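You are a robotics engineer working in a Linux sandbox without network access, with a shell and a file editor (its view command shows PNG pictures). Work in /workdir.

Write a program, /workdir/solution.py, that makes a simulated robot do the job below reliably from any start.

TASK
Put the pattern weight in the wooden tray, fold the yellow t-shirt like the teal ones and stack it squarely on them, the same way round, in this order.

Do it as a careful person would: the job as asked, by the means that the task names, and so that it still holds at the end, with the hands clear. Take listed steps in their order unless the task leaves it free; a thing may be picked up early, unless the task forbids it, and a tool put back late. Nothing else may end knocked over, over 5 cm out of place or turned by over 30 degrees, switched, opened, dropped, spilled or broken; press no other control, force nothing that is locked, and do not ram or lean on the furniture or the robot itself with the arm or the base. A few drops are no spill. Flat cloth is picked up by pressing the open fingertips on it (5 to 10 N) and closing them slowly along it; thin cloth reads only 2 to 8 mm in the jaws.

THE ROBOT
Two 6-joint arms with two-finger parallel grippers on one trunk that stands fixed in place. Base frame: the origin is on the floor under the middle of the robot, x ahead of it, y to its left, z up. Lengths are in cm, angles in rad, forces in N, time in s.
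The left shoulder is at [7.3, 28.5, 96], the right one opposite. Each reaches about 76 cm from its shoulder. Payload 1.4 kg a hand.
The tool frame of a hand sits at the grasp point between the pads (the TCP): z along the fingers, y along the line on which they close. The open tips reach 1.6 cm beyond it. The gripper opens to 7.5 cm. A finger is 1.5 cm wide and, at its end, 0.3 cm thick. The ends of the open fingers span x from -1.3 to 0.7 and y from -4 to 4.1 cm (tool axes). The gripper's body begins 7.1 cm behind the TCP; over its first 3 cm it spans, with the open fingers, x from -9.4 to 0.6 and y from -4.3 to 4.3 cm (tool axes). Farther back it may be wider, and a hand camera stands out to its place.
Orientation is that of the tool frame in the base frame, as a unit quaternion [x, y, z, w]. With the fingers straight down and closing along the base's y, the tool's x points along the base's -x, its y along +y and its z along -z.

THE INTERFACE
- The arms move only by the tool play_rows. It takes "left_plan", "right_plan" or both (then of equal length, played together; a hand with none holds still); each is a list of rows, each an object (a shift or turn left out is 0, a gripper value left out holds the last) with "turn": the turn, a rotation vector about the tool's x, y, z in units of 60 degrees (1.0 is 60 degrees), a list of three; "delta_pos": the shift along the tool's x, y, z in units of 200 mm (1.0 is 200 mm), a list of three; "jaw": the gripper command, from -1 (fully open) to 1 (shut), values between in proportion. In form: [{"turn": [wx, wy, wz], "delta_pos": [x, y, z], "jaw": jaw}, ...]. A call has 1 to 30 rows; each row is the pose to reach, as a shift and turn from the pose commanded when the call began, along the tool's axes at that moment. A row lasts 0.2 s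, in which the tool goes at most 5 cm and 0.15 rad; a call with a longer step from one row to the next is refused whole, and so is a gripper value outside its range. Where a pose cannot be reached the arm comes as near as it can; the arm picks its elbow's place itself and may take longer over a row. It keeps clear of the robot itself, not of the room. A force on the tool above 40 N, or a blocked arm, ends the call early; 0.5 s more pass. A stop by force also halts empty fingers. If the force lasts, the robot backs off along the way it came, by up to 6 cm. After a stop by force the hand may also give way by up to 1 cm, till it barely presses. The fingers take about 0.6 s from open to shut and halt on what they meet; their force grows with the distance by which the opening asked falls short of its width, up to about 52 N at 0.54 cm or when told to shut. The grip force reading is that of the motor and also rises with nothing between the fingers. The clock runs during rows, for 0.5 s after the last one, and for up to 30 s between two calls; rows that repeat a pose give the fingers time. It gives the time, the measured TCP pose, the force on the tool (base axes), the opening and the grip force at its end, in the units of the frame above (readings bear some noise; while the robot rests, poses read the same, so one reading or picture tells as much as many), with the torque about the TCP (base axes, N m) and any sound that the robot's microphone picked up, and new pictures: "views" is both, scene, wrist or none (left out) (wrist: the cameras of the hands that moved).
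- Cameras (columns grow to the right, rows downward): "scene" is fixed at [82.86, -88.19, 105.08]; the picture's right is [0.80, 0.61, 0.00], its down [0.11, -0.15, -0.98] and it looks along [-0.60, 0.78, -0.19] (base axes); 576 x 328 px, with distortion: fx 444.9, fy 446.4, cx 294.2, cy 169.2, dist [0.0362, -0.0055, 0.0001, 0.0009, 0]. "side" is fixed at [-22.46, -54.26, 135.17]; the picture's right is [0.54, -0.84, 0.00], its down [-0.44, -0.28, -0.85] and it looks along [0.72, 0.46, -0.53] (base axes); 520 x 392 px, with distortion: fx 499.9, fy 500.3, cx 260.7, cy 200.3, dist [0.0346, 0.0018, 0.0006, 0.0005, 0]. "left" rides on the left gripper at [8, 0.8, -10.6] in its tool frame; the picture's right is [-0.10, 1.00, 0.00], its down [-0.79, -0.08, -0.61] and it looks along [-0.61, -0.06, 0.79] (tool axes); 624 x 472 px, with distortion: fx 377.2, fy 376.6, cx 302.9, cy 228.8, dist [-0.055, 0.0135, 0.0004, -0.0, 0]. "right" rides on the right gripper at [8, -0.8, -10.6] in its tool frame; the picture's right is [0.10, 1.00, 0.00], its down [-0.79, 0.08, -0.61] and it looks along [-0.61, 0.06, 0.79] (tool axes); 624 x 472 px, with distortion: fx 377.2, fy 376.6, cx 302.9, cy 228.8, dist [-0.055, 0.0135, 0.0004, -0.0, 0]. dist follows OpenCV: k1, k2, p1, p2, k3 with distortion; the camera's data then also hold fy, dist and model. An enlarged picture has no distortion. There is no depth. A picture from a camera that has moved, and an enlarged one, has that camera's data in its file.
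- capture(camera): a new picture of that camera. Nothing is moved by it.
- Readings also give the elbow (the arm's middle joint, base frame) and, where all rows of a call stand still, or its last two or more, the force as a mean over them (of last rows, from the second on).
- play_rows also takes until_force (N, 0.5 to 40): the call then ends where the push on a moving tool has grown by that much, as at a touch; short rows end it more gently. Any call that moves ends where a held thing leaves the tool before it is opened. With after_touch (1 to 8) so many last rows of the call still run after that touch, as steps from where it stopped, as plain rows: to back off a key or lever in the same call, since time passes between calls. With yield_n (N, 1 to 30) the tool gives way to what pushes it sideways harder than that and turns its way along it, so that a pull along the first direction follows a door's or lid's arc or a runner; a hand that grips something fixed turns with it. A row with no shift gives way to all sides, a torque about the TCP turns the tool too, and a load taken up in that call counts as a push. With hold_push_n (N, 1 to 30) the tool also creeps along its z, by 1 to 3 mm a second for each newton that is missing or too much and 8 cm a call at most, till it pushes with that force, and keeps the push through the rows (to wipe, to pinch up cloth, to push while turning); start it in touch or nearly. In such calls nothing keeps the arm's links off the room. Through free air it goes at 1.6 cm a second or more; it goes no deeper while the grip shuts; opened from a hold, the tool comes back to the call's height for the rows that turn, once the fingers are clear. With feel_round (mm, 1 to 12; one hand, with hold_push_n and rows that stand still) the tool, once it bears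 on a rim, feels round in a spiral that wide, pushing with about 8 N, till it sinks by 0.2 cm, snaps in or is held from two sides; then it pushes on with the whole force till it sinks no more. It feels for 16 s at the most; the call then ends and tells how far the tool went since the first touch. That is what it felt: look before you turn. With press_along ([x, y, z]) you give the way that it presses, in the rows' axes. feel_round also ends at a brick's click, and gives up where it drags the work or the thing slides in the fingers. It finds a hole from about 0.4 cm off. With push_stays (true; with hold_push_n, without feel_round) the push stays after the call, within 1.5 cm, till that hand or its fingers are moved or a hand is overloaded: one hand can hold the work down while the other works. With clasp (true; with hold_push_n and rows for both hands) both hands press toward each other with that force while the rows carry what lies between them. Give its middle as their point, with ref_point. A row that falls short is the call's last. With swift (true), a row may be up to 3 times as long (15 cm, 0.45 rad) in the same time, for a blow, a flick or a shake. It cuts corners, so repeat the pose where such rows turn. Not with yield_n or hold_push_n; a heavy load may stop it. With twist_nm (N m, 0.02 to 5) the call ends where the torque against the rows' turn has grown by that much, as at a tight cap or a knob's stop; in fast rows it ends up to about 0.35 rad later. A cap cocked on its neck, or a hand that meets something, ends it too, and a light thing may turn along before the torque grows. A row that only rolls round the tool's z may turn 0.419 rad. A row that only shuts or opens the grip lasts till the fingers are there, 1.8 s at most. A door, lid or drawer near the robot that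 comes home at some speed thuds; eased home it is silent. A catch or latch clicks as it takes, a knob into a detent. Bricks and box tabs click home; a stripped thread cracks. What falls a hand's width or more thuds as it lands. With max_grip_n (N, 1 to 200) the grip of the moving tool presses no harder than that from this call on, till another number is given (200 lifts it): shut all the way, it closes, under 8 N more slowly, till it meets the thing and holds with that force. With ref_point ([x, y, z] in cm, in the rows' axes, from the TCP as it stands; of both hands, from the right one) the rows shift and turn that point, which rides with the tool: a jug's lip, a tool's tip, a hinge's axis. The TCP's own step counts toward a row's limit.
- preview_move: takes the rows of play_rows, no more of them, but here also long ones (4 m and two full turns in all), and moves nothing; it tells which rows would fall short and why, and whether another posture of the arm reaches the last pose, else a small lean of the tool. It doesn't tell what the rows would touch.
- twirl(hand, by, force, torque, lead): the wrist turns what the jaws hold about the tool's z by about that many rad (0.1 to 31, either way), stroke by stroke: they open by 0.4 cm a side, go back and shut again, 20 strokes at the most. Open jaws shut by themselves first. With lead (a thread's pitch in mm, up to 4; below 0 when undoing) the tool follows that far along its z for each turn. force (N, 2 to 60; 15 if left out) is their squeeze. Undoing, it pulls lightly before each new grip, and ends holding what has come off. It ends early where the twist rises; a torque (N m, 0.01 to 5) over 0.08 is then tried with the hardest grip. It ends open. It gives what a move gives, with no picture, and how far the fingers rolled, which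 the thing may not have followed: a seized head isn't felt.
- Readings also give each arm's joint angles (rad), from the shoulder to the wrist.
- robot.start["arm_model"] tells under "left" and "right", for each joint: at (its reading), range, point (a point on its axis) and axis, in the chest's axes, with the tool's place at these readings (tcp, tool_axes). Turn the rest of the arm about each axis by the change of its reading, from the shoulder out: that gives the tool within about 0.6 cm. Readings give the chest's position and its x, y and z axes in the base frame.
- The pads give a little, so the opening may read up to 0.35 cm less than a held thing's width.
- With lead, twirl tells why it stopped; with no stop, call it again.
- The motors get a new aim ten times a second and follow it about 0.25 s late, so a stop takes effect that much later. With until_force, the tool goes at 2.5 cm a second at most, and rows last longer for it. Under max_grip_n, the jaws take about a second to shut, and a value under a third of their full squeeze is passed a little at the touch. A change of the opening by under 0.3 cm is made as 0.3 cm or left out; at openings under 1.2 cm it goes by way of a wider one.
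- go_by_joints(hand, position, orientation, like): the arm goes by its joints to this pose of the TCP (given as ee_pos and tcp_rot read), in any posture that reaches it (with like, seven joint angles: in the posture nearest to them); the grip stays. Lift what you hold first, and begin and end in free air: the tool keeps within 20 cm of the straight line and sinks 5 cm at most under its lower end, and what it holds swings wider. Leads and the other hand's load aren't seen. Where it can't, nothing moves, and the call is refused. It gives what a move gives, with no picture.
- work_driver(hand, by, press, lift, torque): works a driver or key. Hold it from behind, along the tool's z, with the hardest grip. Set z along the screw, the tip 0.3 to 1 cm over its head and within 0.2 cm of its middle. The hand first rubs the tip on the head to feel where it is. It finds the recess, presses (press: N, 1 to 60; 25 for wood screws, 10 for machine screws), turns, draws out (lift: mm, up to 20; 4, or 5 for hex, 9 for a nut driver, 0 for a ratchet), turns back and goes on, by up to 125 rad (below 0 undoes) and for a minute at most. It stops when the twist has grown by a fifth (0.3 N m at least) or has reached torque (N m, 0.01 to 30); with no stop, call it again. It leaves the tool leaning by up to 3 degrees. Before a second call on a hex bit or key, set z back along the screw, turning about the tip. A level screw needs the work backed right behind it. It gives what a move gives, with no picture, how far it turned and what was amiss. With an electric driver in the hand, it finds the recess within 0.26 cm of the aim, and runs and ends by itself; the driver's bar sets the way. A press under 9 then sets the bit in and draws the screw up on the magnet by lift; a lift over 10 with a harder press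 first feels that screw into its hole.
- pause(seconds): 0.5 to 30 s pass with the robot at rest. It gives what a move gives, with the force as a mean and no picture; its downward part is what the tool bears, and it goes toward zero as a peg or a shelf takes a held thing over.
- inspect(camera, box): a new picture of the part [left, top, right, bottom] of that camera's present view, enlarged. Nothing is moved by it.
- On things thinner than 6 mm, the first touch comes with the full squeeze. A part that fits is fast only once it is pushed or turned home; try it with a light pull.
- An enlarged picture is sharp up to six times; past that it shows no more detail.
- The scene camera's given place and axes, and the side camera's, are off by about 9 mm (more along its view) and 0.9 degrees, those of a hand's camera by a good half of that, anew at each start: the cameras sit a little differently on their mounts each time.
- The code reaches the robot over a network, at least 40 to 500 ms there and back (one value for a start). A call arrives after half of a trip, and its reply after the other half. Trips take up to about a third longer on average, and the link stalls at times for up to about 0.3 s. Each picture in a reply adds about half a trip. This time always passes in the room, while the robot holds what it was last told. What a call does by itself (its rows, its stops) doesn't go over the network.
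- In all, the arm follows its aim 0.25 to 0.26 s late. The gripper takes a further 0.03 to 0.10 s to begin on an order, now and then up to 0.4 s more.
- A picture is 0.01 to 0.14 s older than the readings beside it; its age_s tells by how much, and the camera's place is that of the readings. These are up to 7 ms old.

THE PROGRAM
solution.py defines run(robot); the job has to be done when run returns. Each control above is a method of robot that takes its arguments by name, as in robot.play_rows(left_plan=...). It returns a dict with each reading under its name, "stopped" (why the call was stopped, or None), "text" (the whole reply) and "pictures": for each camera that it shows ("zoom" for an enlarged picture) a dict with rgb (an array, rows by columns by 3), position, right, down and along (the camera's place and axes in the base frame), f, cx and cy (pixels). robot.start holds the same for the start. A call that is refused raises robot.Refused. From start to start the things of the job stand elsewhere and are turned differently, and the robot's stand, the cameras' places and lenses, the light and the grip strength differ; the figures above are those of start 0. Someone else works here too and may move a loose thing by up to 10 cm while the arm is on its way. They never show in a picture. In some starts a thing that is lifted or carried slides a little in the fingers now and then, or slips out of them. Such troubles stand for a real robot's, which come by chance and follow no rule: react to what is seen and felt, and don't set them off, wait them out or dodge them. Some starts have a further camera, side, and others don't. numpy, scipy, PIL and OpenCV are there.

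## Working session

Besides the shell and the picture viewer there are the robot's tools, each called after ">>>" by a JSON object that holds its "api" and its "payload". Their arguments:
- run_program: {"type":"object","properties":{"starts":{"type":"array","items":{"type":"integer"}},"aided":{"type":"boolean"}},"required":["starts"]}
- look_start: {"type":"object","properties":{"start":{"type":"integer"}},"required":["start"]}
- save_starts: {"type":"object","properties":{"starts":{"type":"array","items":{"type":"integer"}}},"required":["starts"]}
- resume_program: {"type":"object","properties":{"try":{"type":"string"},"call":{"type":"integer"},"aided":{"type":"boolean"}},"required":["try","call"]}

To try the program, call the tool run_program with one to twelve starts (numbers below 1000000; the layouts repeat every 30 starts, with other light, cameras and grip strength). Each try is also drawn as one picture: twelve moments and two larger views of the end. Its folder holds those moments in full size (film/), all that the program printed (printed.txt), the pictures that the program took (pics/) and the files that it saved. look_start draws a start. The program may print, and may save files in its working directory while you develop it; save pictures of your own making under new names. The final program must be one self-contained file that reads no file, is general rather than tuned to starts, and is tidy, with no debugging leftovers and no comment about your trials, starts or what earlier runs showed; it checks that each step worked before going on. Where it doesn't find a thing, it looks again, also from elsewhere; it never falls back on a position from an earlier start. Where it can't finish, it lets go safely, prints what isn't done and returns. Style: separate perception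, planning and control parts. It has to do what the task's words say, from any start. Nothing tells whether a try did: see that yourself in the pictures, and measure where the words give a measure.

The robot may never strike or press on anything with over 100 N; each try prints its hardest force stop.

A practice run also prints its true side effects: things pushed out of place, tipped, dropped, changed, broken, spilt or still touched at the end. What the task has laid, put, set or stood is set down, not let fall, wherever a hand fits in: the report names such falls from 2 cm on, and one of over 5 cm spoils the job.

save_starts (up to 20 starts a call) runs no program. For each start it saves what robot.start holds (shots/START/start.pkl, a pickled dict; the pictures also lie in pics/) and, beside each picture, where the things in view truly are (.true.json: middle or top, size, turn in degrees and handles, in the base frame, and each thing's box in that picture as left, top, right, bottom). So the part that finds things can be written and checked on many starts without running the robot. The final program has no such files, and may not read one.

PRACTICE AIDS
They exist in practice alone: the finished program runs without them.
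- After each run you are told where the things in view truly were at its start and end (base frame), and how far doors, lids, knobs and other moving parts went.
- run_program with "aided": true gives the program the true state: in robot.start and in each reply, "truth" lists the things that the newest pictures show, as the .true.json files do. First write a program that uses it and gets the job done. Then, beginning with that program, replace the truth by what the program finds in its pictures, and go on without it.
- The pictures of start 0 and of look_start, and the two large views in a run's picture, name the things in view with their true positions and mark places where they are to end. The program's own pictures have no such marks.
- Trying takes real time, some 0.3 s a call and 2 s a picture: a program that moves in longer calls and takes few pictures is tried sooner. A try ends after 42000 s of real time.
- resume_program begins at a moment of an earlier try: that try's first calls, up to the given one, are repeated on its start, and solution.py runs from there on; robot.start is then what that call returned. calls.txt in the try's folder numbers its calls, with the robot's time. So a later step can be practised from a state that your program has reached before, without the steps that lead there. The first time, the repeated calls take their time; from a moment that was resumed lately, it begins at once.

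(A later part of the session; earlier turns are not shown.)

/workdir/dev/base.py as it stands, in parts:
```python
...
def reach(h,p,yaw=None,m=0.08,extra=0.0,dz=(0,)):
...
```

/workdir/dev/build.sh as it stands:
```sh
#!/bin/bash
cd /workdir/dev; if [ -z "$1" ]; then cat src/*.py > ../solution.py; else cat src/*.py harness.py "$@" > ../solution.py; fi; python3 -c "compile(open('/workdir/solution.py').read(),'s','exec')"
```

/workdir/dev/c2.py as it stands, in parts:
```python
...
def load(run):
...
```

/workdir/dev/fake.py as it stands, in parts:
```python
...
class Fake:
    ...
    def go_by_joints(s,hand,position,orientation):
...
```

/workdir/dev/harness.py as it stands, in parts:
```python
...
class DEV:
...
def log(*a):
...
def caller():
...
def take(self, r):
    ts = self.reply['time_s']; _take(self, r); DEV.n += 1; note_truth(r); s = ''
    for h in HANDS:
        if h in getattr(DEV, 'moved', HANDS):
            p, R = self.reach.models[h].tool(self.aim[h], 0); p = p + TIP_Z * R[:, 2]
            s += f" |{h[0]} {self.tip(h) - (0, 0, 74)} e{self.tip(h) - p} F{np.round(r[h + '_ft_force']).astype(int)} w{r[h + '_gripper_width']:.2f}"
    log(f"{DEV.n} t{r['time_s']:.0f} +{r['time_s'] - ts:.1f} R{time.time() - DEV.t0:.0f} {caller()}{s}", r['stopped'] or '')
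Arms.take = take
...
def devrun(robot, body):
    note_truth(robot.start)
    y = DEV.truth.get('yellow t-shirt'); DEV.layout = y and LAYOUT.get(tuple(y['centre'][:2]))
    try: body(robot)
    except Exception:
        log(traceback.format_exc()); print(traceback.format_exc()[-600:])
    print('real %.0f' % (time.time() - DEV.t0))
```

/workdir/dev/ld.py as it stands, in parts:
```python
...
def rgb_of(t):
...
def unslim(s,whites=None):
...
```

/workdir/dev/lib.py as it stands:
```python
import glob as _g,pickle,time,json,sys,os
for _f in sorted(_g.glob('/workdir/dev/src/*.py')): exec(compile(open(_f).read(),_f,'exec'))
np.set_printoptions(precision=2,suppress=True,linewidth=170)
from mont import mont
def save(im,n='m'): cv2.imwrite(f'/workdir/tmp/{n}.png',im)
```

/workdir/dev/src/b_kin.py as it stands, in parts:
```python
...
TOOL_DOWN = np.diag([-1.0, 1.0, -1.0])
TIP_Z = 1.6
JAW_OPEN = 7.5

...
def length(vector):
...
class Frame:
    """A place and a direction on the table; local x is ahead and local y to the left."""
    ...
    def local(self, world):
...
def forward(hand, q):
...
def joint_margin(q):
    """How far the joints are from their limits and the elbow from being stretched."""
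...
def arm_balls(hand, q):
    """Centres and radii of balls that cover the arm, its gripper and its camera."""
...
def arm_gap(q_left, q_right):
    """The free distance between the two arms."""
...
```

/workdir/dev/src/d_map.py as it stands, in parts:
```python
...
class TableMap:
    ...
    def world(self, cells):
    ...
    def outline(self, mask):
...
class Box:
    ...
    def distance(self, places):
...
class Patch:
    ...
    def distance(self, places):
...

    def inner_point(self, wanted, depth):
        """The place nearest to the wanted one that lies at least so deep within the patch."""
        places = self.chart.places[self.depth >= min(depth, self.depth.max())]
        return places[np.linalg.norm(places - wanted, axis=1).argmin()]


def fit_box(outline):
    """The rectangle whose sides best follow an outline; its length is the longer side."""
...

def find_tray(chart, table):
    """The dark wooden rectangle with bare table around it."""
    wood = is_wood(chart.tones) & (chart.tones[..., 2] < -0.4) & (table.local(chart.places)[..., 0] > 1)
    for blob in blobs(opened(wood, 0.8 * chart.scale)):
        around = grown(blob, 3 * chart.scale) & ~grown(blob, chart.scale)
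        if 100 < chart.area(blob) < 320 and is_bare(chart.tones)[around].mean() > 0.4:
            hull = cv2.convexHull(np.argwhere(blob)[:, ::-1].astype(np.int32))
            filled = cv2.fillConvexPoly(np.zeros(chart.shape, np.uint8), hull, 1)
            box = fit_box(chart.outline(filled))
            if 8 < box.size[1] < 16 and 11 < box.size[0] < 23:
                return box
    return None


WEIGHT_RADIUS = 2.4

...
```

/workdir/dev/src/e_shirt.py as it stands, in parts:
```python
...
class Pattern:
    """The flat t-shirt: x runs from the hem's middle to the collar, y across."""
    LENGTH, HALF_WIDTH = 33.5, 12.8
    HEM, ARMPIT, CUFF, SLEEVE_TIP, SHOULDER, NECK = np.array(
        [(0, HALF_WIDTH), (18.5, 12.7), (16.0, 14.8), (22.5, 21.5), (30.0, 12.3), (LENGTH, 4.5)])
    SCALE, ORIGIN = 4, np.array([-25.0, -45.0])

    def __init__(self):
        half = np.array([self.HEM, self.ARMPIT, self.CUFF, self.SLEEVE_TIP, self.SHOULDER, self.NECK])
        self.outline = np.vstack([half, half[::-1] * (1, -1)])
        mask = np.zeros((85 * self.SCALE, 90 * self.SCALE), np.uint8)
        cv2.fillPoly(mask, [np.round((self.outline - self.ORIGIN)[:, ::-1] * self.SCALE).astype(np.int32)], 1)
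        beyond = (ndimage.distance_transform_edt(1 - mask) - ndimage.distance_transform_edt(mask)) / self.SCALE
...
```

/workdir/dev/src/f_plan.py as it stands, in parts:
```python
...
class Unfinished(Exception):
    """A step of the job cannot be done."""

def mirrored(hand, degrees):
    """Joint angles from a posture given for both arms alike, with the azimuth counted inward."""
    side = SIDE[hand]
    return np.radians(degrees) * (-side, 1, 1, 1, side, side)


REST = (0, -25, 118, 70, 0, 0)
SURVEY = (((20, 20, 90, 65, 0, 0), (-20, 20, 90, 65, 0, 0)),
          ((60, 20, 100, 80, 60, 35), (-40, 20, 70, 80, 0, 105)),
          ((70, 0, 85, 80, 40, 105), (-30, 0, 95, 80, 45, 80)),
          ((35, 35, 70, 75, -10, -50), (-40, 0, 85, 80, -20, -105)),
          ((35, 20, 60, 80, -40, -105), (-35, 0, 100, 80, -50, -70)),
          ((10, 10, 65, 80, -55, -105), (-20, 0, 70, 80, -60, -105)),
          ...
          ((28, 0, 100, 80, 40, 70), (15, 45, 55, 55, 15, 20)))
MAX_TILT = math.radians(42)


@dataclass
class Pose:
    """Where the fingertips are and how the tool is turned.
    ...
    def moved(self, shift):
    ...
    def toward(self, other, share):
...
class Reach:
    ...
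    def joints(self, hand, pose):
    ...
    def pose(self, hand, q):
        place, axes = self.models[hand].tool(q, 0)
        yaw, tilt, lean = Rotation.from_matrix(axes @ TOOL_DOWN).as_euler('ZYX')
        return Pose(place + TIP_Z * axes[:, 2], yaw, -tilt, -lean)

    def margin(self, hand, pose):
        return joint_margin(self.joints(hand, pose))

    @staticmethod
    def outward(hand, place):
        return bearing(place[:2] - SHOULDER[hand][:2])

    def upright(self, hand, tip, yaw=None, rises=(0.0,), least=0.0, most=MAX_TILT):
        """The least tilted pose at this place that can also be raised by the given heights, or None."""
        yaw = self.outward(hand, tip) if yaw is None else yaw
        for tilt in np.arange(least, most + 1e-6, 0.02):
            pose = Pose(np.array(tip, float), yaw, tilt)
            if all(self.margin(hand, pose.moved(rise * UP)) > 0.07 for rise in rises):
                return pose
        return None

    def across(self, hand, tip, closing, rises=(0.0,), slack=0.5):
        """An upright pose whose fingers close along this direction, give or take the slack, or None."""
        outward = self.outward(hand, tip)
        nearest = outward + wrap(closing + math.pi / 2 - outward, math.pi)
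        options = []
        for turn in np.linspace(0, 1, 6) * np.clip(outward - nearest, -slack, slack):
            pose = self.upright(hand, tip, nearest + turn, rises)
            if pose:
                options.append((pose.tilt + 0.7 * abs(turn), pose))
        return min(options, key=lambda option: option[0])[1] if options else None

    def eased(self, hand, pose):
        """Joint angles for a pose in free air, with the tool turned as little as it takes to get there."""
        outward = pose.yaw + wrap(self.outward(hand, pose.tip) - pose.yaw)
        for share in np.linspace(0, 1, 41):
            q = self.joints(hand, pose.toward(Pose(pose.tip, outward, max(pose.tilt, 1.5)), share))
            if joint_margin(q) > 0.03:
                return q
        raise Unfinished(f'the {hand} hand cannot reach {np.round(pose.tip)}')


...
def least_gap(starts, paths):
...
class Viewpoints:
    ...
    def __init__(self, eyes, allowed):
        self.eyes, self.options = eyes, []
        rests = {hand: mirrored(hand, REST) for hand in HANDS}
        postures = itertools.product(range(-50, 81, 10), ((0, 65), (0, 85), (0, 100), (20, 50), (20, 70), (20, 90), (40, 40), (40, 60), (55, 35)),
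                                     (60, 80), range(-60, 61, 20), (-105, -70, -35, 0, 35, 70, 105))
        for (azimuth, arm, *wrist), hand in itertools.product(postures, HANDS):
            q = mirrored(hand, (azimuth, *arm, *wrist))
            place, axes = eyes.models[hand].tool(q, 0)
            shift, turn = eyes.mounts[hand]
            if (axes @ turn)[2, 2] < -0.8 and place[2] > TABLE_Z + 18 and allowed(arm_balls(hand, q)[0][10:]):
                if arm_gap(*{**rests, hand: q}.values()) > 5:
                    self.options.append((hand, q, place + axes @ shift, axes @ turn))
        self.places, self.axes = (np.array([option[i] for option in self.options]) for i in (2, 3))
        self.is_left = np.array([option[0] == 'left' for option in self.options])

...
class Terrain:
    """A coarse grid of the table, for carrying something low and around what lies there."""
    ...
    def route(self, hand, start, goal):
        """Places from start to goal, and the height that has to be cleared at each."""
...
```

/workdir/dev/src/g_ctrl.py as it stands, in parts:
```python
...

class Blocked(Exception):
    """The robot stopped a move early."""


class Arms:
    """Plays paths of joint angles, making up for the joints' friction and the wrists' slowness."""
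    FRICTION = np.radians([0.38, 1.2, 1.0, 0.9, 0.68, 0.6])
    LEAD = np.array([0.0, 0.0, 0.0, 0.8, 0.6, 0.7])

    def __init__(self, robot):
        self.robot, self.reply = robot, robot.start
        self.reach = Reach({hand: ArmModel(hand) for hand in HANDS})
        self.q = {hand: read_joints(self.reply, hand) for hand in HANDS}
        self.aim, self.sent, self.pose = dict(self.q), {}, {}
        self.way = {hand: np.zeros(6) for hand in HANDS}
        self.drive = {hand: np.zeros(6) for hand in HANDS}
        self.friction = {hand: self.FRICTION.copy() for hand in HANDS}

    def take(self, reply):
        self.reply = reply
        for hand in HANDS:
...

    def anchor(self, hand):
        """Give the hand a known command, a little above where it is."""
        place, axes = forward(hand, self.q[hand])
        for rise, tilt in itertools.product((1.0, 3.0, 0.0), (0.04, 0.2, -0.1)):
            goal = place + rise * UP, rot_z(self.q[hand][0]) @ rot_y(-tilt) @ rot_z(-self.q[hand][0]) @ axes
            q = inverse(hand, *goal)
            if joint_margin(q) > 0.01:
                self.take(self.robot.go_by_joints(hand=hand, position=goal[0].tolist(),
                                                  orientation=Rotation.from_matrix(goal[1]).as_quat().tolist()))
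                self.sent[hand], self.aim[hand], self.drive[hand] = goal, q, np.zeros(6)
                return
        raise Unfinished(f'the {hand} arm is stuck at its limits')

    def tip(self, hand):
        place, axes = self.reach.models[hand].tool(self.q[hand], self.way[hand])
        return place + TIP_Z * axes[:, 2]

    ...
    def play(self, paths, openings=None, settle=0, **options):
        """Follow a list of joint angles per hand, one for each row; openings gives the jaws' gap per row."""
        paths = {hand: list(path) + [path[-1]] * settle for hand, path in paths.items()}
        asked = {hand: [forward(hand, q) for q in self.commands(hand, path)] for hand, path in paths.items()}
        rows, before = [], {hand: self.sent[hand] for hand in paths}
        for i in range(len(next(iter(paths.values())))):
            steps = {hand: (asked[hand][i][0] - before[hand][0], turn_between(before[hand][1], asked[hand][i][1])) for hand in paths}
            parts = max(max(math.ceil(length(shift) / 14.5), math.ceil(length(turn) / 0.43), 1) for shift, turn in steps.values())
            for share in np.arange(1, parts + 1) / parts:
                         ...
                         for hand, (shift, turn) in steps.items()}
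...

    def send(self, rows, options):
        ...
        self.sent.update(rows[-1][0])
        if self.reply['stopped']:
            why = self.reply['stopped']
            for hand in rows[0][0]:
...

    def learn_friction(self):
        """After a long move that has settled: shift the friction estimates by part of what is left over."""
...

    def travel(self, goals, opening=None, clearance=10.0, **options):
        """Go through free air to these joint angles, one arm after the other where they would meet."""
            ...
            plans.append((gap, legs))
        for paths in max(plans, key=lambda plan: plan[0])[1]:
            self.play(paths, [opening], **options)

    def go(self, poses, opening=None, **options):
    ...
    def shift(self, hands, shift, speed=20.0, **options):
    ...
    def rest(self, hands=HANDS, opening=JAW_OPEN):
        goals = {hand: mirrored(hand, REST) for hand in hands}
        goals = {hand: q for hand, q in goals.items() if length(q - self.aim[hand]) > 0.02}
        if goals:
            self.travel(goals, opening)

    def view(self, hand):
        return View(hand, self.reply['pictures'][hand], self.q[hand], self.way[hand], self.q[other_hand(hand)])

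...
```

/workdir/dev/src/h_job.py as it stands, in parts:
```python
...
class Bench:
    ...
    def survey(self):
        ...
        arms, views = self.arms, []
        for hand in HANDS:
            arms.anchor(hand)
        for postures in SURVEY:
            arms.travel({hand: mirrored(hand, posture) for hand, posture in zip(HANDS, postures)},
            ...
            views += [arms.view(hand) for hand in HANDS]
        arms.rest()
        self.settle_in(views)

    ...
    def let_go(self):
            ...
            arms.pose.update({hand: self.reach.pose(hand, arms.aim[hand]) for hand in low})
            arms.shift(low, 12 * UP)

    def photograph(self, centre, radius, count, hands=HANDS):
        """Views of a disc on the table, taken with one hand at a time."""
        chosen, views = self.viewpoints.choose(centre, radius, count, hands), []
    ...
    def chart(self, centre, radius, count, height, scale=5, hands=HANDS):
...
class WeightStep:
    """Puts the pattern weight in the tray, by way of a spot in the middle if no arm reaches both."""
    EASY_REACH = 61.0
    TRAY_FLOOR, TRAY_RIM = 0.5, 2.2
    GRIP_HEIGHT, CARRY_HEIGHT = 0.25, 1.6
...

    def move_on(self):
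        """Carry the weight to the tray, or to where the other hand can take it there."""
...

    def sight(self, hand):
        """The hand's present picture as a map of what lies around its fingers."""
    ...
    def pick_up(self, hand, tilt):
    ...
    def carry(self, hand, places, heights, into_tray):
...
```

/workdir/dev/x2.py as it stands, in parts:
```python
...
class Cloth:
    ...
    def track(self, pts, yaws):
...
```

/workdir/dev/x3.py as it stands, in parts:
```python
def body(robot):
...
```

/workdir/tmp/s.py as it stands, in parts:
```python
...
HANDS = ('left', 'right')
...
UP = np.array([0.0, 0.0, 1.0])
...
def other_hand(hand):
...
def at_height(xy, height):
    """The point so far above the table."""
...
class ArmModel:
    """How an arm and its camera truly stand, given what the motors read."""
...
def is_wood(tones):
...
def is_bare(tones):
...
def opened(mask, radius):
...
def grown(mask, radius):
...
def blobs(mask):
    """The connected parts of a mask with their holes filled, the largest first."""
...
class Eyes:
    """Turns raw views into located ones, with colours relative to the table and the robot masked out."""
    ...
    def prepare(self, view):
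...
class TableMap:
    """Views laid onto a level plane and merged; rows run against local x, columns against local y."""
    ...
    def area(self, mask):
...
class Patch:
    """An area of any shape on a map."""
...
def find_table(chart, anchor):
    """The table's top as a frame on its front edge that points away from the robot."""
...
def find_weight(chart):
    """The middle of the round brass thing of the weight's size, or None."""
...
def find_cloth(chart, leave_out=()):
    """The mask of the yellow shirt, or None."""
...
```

View /workdir/tmp/m.png

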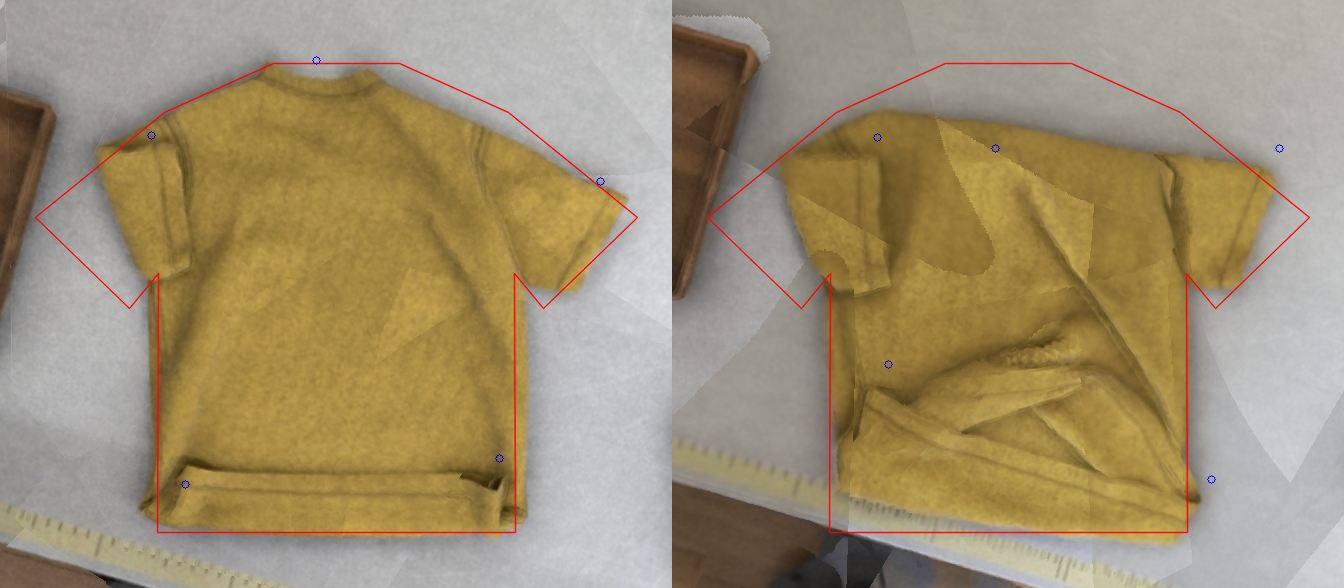

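```bash
cd /workdir/dev; python3 - <<'E'
import re
def sub(f,a,b,n=1):
    s=open(f).read(); assert a in s,(f,a); open(f,'w').write(s.replace(a,b,n))
sub('src/e_shirt.py',"""    LENGTH, HALF_WIDTH = 33.5, 12.8
    HEM, ARMPIT, CUFF, SLEEVE_TIP, SHOULDER, NECK = np.array(
        [(0, HALF_WIDTH), (18.5, 12.7), (16.0, 14.8), (22.5, 21.5), (30.0, 12.3), (LENGTH, 4.5)])""",
"""    LENGTH, HALF_WIDTH = 38.5, 13.5
    HEM, ARMPIT, CUFF, SLEEVE_TIP, SHOULDER, NECK = np.array(
        [(0, HALF_WIDTH), (22.8, HALF_WIDTH), (22.3, 17.6), (29.0, 21.3), (34.7, 11.0), (LENGTH, 3.8)])""")
open('src/b_kin.py','a').write('''

def body_gap(hand, q):
    """The free distance between the arm, from its forearm's end on, and the robot's mounting plate and pedestals."""
    centres, radii = (values[9:] for values in arm_balls(hand, q))
    plate = np.maximum(centres[:, 0] - radii - PLATE_FRONT, centres[:, 2] - radii - PLATE_TOP)
    plate[-1] = max(plate[-1], min(centres[-1, 2] - 86.5, centres[-1, 0] - 15.0))
    pedestals = [np.maximum(np.linalg.norm(centres[:, :2] - foot[:2], axis=1) - 6.0, centres[:, 2] - 103.0) - radii
                 for foot in SHOULDER.values()]
    return float(np.min([plate, *pedestals]))


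def is_free(hand, q, margin):
    """Whether these joint angles are within the limits by the margin, and clear of the robot's body."""
    return joint_margin(q) > margin and body_gap(hand, q) > 0
''')
sub('src/b_kin.py',"TIP_Z = 1.6\n","PLATE_FRONT, PLATE_TOP = 16.5, 90.0\nTIP_Z = 1.6\n")
E
cat > p2.py <<'E'
from lib import *
import re
out=pickle.load(open('../runs/011_start9/probe.pkl','rb'));G=[]
for key,poses,t in out:
    m=re.search(r'fall short: row (\d+)',t)
    if not m: continue
    i=int(m.group(1))-1;x,q=poses[i];g=body_gap('right',q);G.append(g)
    if g>-0.3: print(key,x,round(g,1))
print(np.percentile(G,[5,25,50,75,95]))
print([round(body_gap('left',mirrored('left',p)),1) for pair in SURVEY for p in pair],body_gap('left',mirrored('left',REST)))
E
python3 p2.py
```

```text
(-15, -0.3, 0, 0) 19.0 -0.2
(-15, -0.3, 0, 6) 19.0 -0.2
(-15, -0.3, -1.3, 6) 18.0 0.3
(-15, 0, 0, 0) 21.0 0.1
(0, -0.3, 1.3, 6) 28.0 -0.3
(15, 0, 1.3, 0) 27.0 0.4
[-3.92 -2.35 -1.67 -1.14 -0.17]
[14.4, 14.4, 6.9, 14.6, 16.0, 14.4, 13.2, 16.0, 23.1, 13.6, 20.6, 18.3, 13.2, 23.1, 15.9, 19.3, 26.8, 7.1, 5.8, 15.9, 13.4, 26.8] 2.5500117495825947
```

```bash
cd /workdir/dev; python3 - <<'E'
def sub(f,a,b,n=1):
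    s=open(f).read(); assert a in s,(f,a); open(f,'w').write(s.replace(a,b,n))
def between(f,a,b,new):
    s=open(f).read(); i=s.index(a); j=s.index(b,i); open(f,'w').write(s[:i]+new+s[j:])
sub('src/b_kin.py',"PLATE_FRONT, PLATE_TOP = 16.5, 90.0","PLATE_FRONT, PLATE_TOP = 17.0, 90.0")
sub('src/b_kin.py',"axis=1) - 6.0, centres","axis=1) - 6.5, centres")
between('src/f_plan.py',"    def margin(self, hand, pose):","    @staticmethod\n    def outward",'''    def reaches(self, hand, pose):
        return is_free(hand, self.joints(hand, pose), 0.07)

''')
between('src/f_plan.py',"    def upright(","    def across(",'''    def upright(self, hand, tip, yaw=None, rises=(0.0,), most=MAX_TILT):
        """The least tilted pose at this place that can also be raised by the given heights, or None."""
        yaw = self.outward(hand, tip) if yaw is None else yaw
        for tilt in sorted(np.arange(-0.4, most + 1e-6, 0.02), key=abs):
            pose = Pose(np.array(tip, float), yaw, tilt)
            if all(self.reaches(hand, pose.moved(rise * UP)) for rise in rises):
                return pose
        return None

''')
sub('src/f_plan.py',"options.append((pose.tilt + 0.7","options.append((abs(pose.tilt) + 0.7")
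between('src/f_plan.py',"        for share in np.linspace(0, 1, 41):","        raise Unfinished(f'the {hand} hand cannot reach",'''        for share, tilt in itertools.product(np.linspace(0, 1, 41), (max(pose.tilt, 1.5), -0.6)):
            q = self.joints(hand, pose.toward(Pose(pose.tip, outward, tilt), share))
            if is_free(hand, q, 0.03):
                return q
''')
sub('src/f_plan.py',"raise Unfinished(f'the {hand} hand cannot reach","raise Blocked(f'the {hand} hand cannot reach")
sub('src/f_plan.py','''def mirrored(''','''class Blocked(Exception):
    """A move cannot be made, or the robot ended it early."""


def mirrored(''')
sub('src/f_plan.py',"if arm_gap(*{**rests, hand: q}.values()) > 5:","if arm_gap(*{**rests, hand: q}.values()) > 5 and body_gap(hand, q) > 1:")
between('src/g_ctrl.py',"class Blocked","class Arms:","")
sub('src/g_ctrl.py',"        self.aim, self.sent, self.pose = dict(self.q), {}, {}\n","        self.aim, self.sent, self.pose, self.adrift = {}, {}, {}, set()\n")
sub('src/g_ctrl.py',"        self.friction = {hand: self.FRICTION.copy() for hand in HANDS}\n","        self.friction = {hand: self.FRICTION.copy() for hand in HANDS}\n        for hand in HANDS:\n            self.restart(hand)\n")
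between('src/g_ctrl.py',"    def anchor(","    def tip(",'''    def restart(self, hand):
        """Go on from the measured pose, as the commanded one is known only roughly."""
        self.aim[hand], self.sent[hand], self.drive[hand] = self.q[hand], forward(hand, self.q[hand]), np.zeros(6)
        self.pose[hand] = self.reach.pose(hand, self.q[hand])
        self.adrift.add(hand)

    def anchor(self, hand):
        """In free air, make the robot's commanded pose the one that is assumed here."""
        place, axes = self.sent[hand]
        try:
            self.take(self.robot.go_by_joints(hand=hand, position=place.tolist(), like=list(self.reply[hand + '_joint angles']),
                                              orientation=Rotation.from_matrix(axes).as_quat().tolist()))
        except self.robot.Refused:
            return
        if self.reply['stopped']:
            self.restart(hand)
        else:
            self.adrift.discard(hand)

''')
between('src/g_ctrl.py',"        if self.reply['stopped']:\n            why","    def learn_friction",'''        if self.reply['stopped'] or 'out of reach' in self.reply['text']:
            for hand in rows[0][0]:
                self.restart(hand)
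            raise Blocked(self.reply['stopped'] or 'a pose is out of reach')

''')
sub('src/g_ctrl.py',"""        paths = {hand: list(path) + [path[-1]] * settle for hand, path in paths.items()}
""","""        if least_gap(self.aim, paths) < min(LEAST_GAP, arm_gap(*(self.aim[hand] for hand in HANDS)) - 0.5):
            raise Blocked('the arms would meet')
        paths = {hand: list(path) + [path[-1]] * settle for hand, path in paths.items()}
""")
sub('src/f_plan.py',"MAX_TILT = math.radians(42)\n","MAX_TILT = math.radians(42)\nLEAST_GAP = 0.0\n")
sub('src/g_ctrl.py',"""        for paths in max(plans, key=lambda plan: plan[0])[1]:
            self.play(paths, [opening], **options)
""","""        for paths in max(plans, key=lambda plan: plan[0])[1]:
            self.play(paths, [opening], **options)
""")
sub('src/g_ctrl.py',"""        goals = {hand: q for hand, q in goals.items() if length(q - self.aim[hand]) > 0.02}
        if goals:
            self.travel(goals, opening)
""","""        goals = {hand: q for hand, q in goals.items() if length(q - self.aim[hand]) > 0.02}
        if goals:
            self.travel(goals, opening)
        for hand in self.adrift.intersection(hands):
            self.anchor(hand)
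""")
sub('src/h_job.py',"""        for hand in HANDS:
            arms.anchor(hand)
        for postures""","""        arms.rest()
        for postures""")
sub('src/h_job.py',"""            arms.shift(low, 12 * UP)
""","""            arms.shift(low, 12 * UP)
        if arms.adrift:
            arms.rest()
""")
E
cat > sv.py <<'E'
from ld import *
def survey(run):
    c='/workdir/tmp/sv_'+os.path.basename(run)+'.pkl'
    V=[unslim(s) for s in pickle.load(open(run+'/survey.pkl','rb'))]
    E=Eyes.__new__(Eyes)
    if os.path.exists(c):
        d=pickle.load(open(c,'rb'));E.__dict__.update(d);E.models={}
        for h in HANDS: E.models[h]=ArmModel(h);E.models[h].__dict__.update(d['models'][h])
    else:
        E=Eyes(V);pickle.dump({**E.__dict__,'models':{h:E.models[h].__dict__ for h in HANDS}},open(c,'wb'))
    return E,[E.prepare(v) for v in V]
if __name__=='__main__':
  ims=[];lab=[]
  for run in sorted(glob.glob('../runs/008_*')):
    E,V=survey(run);ch=TableMap(V,Frame(np.array([50.,-8]),0),(96,156),3,1.0)
    w=find_weight(ch);cl=Patch(ch,find_cloth(ch,[(w,2.9)]));tb=find_table(ch,cl.middle)
    wood=is_wood(ch.tones)&(ch.tones[...,2]<-0.4)&(tb.local(ch.places)[...,0]>1)
    for blob in blobs(opened(wood,0.8*ch.scale)):
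        if ch.area(blob)>80:
            around=grown(blob,3*ch.scale)&~grown(blob,ch.scale)
            print(run[-7:],ch.places[blob].mean(0).round(),int(ch.area(blob)),'ring %.2f'%is_bare(ch.tones)[around].mean(),np.median(ch.tones[blob],0))
    if run.endswith(('t10','t21')): ims.append(rgb_of(ch.tones))
  save(np.hstack(ims))
E
python3 sv.py
```

```text
start10 [ 35. -80.] 274 ring 0.87 [ 0.22  0.26 -0.64]
start10 [35. 28.] 236 ring 1.00 [ 0.27  0.28 -0.86]
start11 [48. 23.] 236 ring 1.00 [ 0.29  0.32 -0.85]
start11 [ 40. -82.] 156 ring 1.00 [ 0.22  0.25 -0.75]
start15 [45. 22.] 233 ring 1.00 [ 0.28  0.31 -0.84]
start15 [ 38. -83.] 135 ring 0.96 [ 0.23  0.27 -0.84]
start19 [39. 23.] 227 ring 1.00 [ 0.28  0.3  -0.83]
start19 [ 36. -82.] 168 ring 0.98 [ 0.22  0.28 -0.81]
_start2 [45. 16.] 228 ring 1.00 [ 0.27  0.3  -0.85]
start20 [34. 16.] 233 ring 1.00 [ 0.25  0.25 -0.78]
start21 [ 37. -80.] 261 ring 0.72 [ 0.22  0.27 -0.99]
start21 [44. 27.] 229 ring 1.00 [ 0.29  0.33 -0.89]
start24 [39. 22.] 231 ring 1.00 [ 0.29  0.3  -0.83]
start24 [ 34. -82.] 165 ring 0.95 [ 0.22  0.26 -1.  ]
start25 [44. 23.] 229 ring 1.00 [ 0.28  0.32 -0.86]
start25 [ 38. -82.] 163 ring 0.90 [ 0.22  0.28 -1.09]
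_start6 [ 43. -77.] 395 ring 0.78 [ 0.2   0.27 -1.04]
_start6 [48. 33.] 235 ring 1.00 [ 0.29  0.33 -0.9 ]
_start7 [ 33. -80.] 287 ring 0.84 [ 0.22  0.26 -0.79]
_start7 [34. 28.] 233 ring 1.00 [ 0.27  0.29 -0.88]
_start9 [37. 18.] 229 ring 1.00 [ 0.26  0.25 -0.79]
```

View /workdir/tmp/m.png

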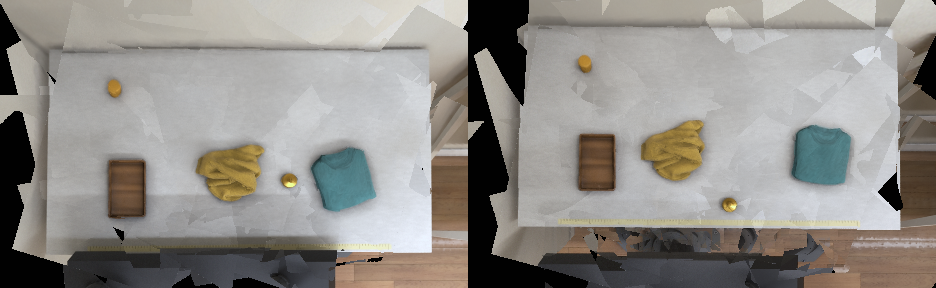

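```bash
cd /workdir/dev; cat > ed.py <<'E'
def sub(f,a,b,n=1):
    s=open(f).read(); assert a in s,(f,a); open(f,'w').write(s.replace(a,b,n))
def between(f,a,b,new):
    s=open(f).read(); i=s.index(a); j=s.index(b,i) if b else len(s); open(f,'w').write(s[:i]+new+s[j:])
E
python3 - <<'E'
from ed import *
between('src/d_map.py',"def find_tray(","WEIGHT_RADIUS = 2.4",'''TRAY_SIZE = np.array([19.0, 12.0])


def find_tray(chart, table):
    """The dark reddish rectangle of the tray's size with bare table around it, or None."""
    wood = is_wood(chart.tones) & (chart.tones[..., 2] < -0.4) & (table.local(chart.places)[..., 0] > 1)
    found = []
    for blob in blobs(opened(wood, 0.8 * chart.scale)):
        around = grown(blob, 3 * chart.scale) & ~grown(blob, chart.scale)
        if 100 < chart.area(blob) < 320 and is_bare(chart.tones)[around].mean() > 0.4:
            hull = cv2.convexHull(np.argwhere(blob)[:, ::-1].astype(np.int32))
            box = fit_box(chart.outline(cv2.fillConvexPoly(np.zeros(chart.shape, np.uint8), hull, 1)))
            red, yellow, _ = np.median(chart.tones[blob], axis=0)
            if 8 < box.size[1] < 15 and 11 < box.size[0] < 22:
                found.append((0.01 * np.abs(box.size - TRAY_SIZE).sum() + yellow - 2 * red, box))
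    return min(found, key=lambda option: option[0])[1] if found else None


''')
between('src/h_job.py',"    def move_on(self):","    def sight(",'''    def tilts(self, hand, place):
        """The tilts with which this hand can work at this place while the other one rests."""
        found = set()
        for tilt in np.arange(-0.4, MAX_TILT, 0.02):
            poses = [Pose(at_height(place, height), self.reach.outward(hand, place), tilt) for height in (0, 5)]
            if all(self.reach.reaches(hand, pose) and self.reach.clears_resting_arm(hand, pose) for pose in poses):
                found.add(tilt)
        return found

    def move_on(self):
        """Carry the weight to the tray, or to where it can be taken anew for that."""
        bench = self.bench
        terrain = Terrain(bench.table, [(bench.cloth.distance, 7.0), (bench.pile.distance, 4.2), (bench.tray.distance, self.TRAY_RIM)])
        handover = terrain.handover(bench.weight)
        spots = bench.tray.frame.world([(x * (bench.tray.size[0] / 2 - 5.5), 0) for x in (0, -1, 1)])
        options = []
        for hand in HANDS:
            taking = self.tilts(hand, bench.weight)
            for spot in spots:
                options += [(abs(tilt) + 0.03 * length(spot - spots[0]), hand, tilt, spot, True) for tilt in taking & self.tilts(hand, spot)]
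            if length(handover - bench.weight) > 6:
                options += [(abs(tilt) + self.EASY_TILT, hand, tilt, handover, False) for tilt in taking & self.tilts(hand, handover)]
        if not options:
            raise Unfinished('the pattern weight or its tray is out of reach')
        _, hand, tilt, goal, into_tray = min(options, key=lambda option: option[0])
        if self.pick_up(hand, tilt):
            self.carry(hand, *terrain.route(hand, bench.weight, goal), into_tray)

''')
sub('src/h_job.py',"    EASY_REACH = 61.0\n","    EASY_TILT = 0.5\n")
sub('src/f_plan.py',"    @staticmethod\n    def outward",'''    def clears_resting_arm(self, hand, pose):
        joints = {hand: self.joints(hand, pose), other_hand(hand): mirrored(other_hand(hand), REST)}
        return arm_gap(joints['left'], joints['right']) > 3

    @staticmethod
    def outward''')
# tool tracks for carrying cloth
sub('src/f_plan.py',"    def eased(",'''    def track(self, hand, tips, yaws, leans, first_tilt):
        """Poses along these places that start with the given tilt and then tilt smoothly and no more than they must."""
        needed = []
        for tip, yaw, lean in zip(tips, yaws, leans):
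            tilts = sorted(np.arange(-0.4, 1.5, 0.05), key=abs)
            needed.append(next((tilt for tilt in tilts if self.reaches(hand, Pose(tip, yaw, tilt, lean))), needed[-1] if needed else first_tilt))
        steps = np.arange(len(tips))
        needed, spread = np.array([first_tilt] + needed[1:]), 0.13 * np.abs(steps[:, None] - steps)
        tilts = np.maximum((needed - spread).max(1), 0) + np.minimum((needed + spread).min(1), 0)
        return [Pose(*values) for values in zip(tips, yaws, tilts, leans)]

    def eased(''')
sub('src/d_map.py',"    def inner_point(",'''    def exit(self, start, direction, reach=16.0):
        """The last place within the patch on a line from the start; the start itself if there is none."""
        places = start + np.arange(0, reach, 0.1)[:, None] * direction
        inside = np.flatnonzero(self.distance(places) < 0)
        return places[inside[-1]] if len(inside) else np.array(start)

    def inner_point(''')
sub('harness.py','''    log(f"{DEV.n} t{r['time_s']:.0f} +{r['time_s'] - ts:.1f} R{time.time() - DEV.t0:.0f} {caller()}{s}", r['stopped'] or '')''',
'''    if len(getattr(DEV, 'moved', HANDS)) == 2: s += ' g%.0f' % arm_gap(self.q['left'], self.q['right'])
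    extra = [l for l in r['text'].split('\\n') if any(w in l for w in ('out of reach', 'leant', 'sound', 'heard'))]
    log(f"{DEV.n} t{r['time_s']:.0f} +{r['time_s'] - ts:.1f} R{time.time() - DEV.t0:.0f} {caller()}{s}", r['stopped'] or '', *extra)''')
sub('harness.py',"print(traceback.format_exc()[-600:])","print(traceback.format_exc()[-200:])")
E
grep -n "margin(" src/*.py | grep -v joint_margin; cat fake.py
python3 - <<'E'
from sv import *
for run in sorted(glob.glob('../runs/008_*')):
    E,V=survey(run);ch=TableMap(V,Frame(np.array([50.,-8]),0),(96,156),3,1.0)
    w=find_weight(ch);cl=Patch(ch,find_cloth(ch,[(w,2.9)]));tb=find_table(ch,cl.middle);t=find_tray(ch,tb);print(run[-7:],t.frame.origin,t.size,end=' | ')
E
```

```text
# dry run: kinematics only, pictures rendered from an ortho mosaic of an old run
from c4 import *
import runpy
class Fake:
    class Refused(Exception): pass
    def __init__(s,k):
        s.start=pickle.load(open(f'/workdir/shots/{k}/start.pkl','rb'))
        V,T,M,G=load(f'../runs/007_start{k}');prep(V,G);s.G=G
        s.ch=TableMap(V,Frame(np.array([50.,-8]),0),(110,170),6,0.7);s.im=rgb_of(s.ch.tones)[:,:,::-1].copy()
        s.im=np.clip(s.im+cv2.GaussianBlur(np.random.default_rng(0).normal(size=s.im.shape[:2])*14,(0,0),1.5)[...,None],0,255).astype(np.uint8)
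        s.start['truth']=list(T.values());s.st=dict(s.start);s.pose={h:forward(h,read_joints(s.start,h)) for h in HANDS}
        s.v={h:View(h,s.start['pictures'][h],read_joints(s.start,h),0,0) for h in HANDS};s.weight=True
    def rep(s,views=()):
        r=dict(s.st);r['pictures']={}
        for h in HANDS:
            q=inverse(h,*s.pose[h]);sg=SIDE[h]
            r[h+'_joint angles']=[-sg*q[0],q[1],0,q[2],q[3],sg*q[4]+math.pi/2,-sg*q[5]]
            if h in views:
                v=s.v[h];p,R=s.pose[h];v.place=p+R@v.mount[0];v.axes=R@v.mount[1]
                if not hasattr(v,'rr'): v.rr=v.rays(np.moveaxis(np.indices((472,624))[::-1],0,-1).reshape(-1,2))
                c=s.ch.cells(meet_plane(v.place,v.rr@v.axes.T,0.3)).reshape(472,624,2)[...,::-1].astype(np.float32)
                im=cv2.remap(s.im,np.ascontiguousarray(c),None,cv2.INTER_LINEAR,borderValue=(170,170,170));im[s.G[h]]=30
                r['pictures'][h]=dict(s.start['pictures'][h],rgb=im,position=v.place,right=v.axes[:,0],down=v.axes[:,1],along=v.axes[:,2])
        return r
    def go_by_joints(s,hand,position,orientation):
        s.pose[hand]=(np.array(position),Rotation.from_quat(orientation).as_matrix());return s.rep()
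    def pause(s,seconds): return s.rep()
    def play_rows(s,**k):
        mv=[]
        for h in HANDS:
            if h+'_plan' not in k: continue
            mv.append(h);p0,R0=s.pose[h];pp,Rp=p0,R0;assert len(k[h+'_plan'])<=30
            for i,r in enumerate(k[h+'_plan']):
                p=p0+R0@np.array(r['delta_pos'])*20;R=R0@rot_vec(np.array(r['turn'])*np.pi/3)
                if length(p-pp)>15 or length(turn_between(Rp,R))>0.45: print('TOO LONG',h,i,p)
                if inverse(h,p,R) is None: print('UNREACH',h,p)
                pp,Rp=p,R
                if 'jaw' in r: w=(1-r['jaw'])*3.75;s.st[h+'_gripper_width']=max(w,4.7 if s.weight else 0.4)
            s.pose[h]=(p,R);n=len(k[h+'_plan'])
        g=arm_gap(*(inverse(h,*s.pose[h]) for h in HANDS))
        if g<0: print('GAP',round(g,1))
        s.st['time_s']+=0.2*n+0.6
        return s.rep(mv if k.get('views') in('wrist','both') else ())
if __name__=='__main__':
    for k in sys.argv[1:]:
        os.chdir('/workdir/dev');f=Fake(int(k));os.makedirs('/workdir/tmp/fake',exist_ok=True);os.chdir('/workdir/tmp/fake');runpy.run_path(os.environ.get('S','/workdir/solution.py'))['run'](f);print(k,f.st['time_s'])
start10 [35.13 27.78] [19.05 12.22] | start11 [48.25 22.67] [19.15 11.99] | start15 [44.84 22.15] [18.98 12.07] | start19 [39.17 22.92] [18.88 11.84] | _start2 [44.68 16.31] [18.64 11.93] | start20 [34.06 16.33] [19.18 11.97] | start21 [44.   27.01] [18.65 11.98] | start24 [38.83 22.07] [18.98 11.86] | start25 [44.11 22.93] [18.89 11.86] | _start6 [48.5  32.66] [18.99 11.98] | _start7 [34.23 28.  ] [18.86 11.99] | _start9 [36.55 17.95] [18.87 11.89] | 
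```

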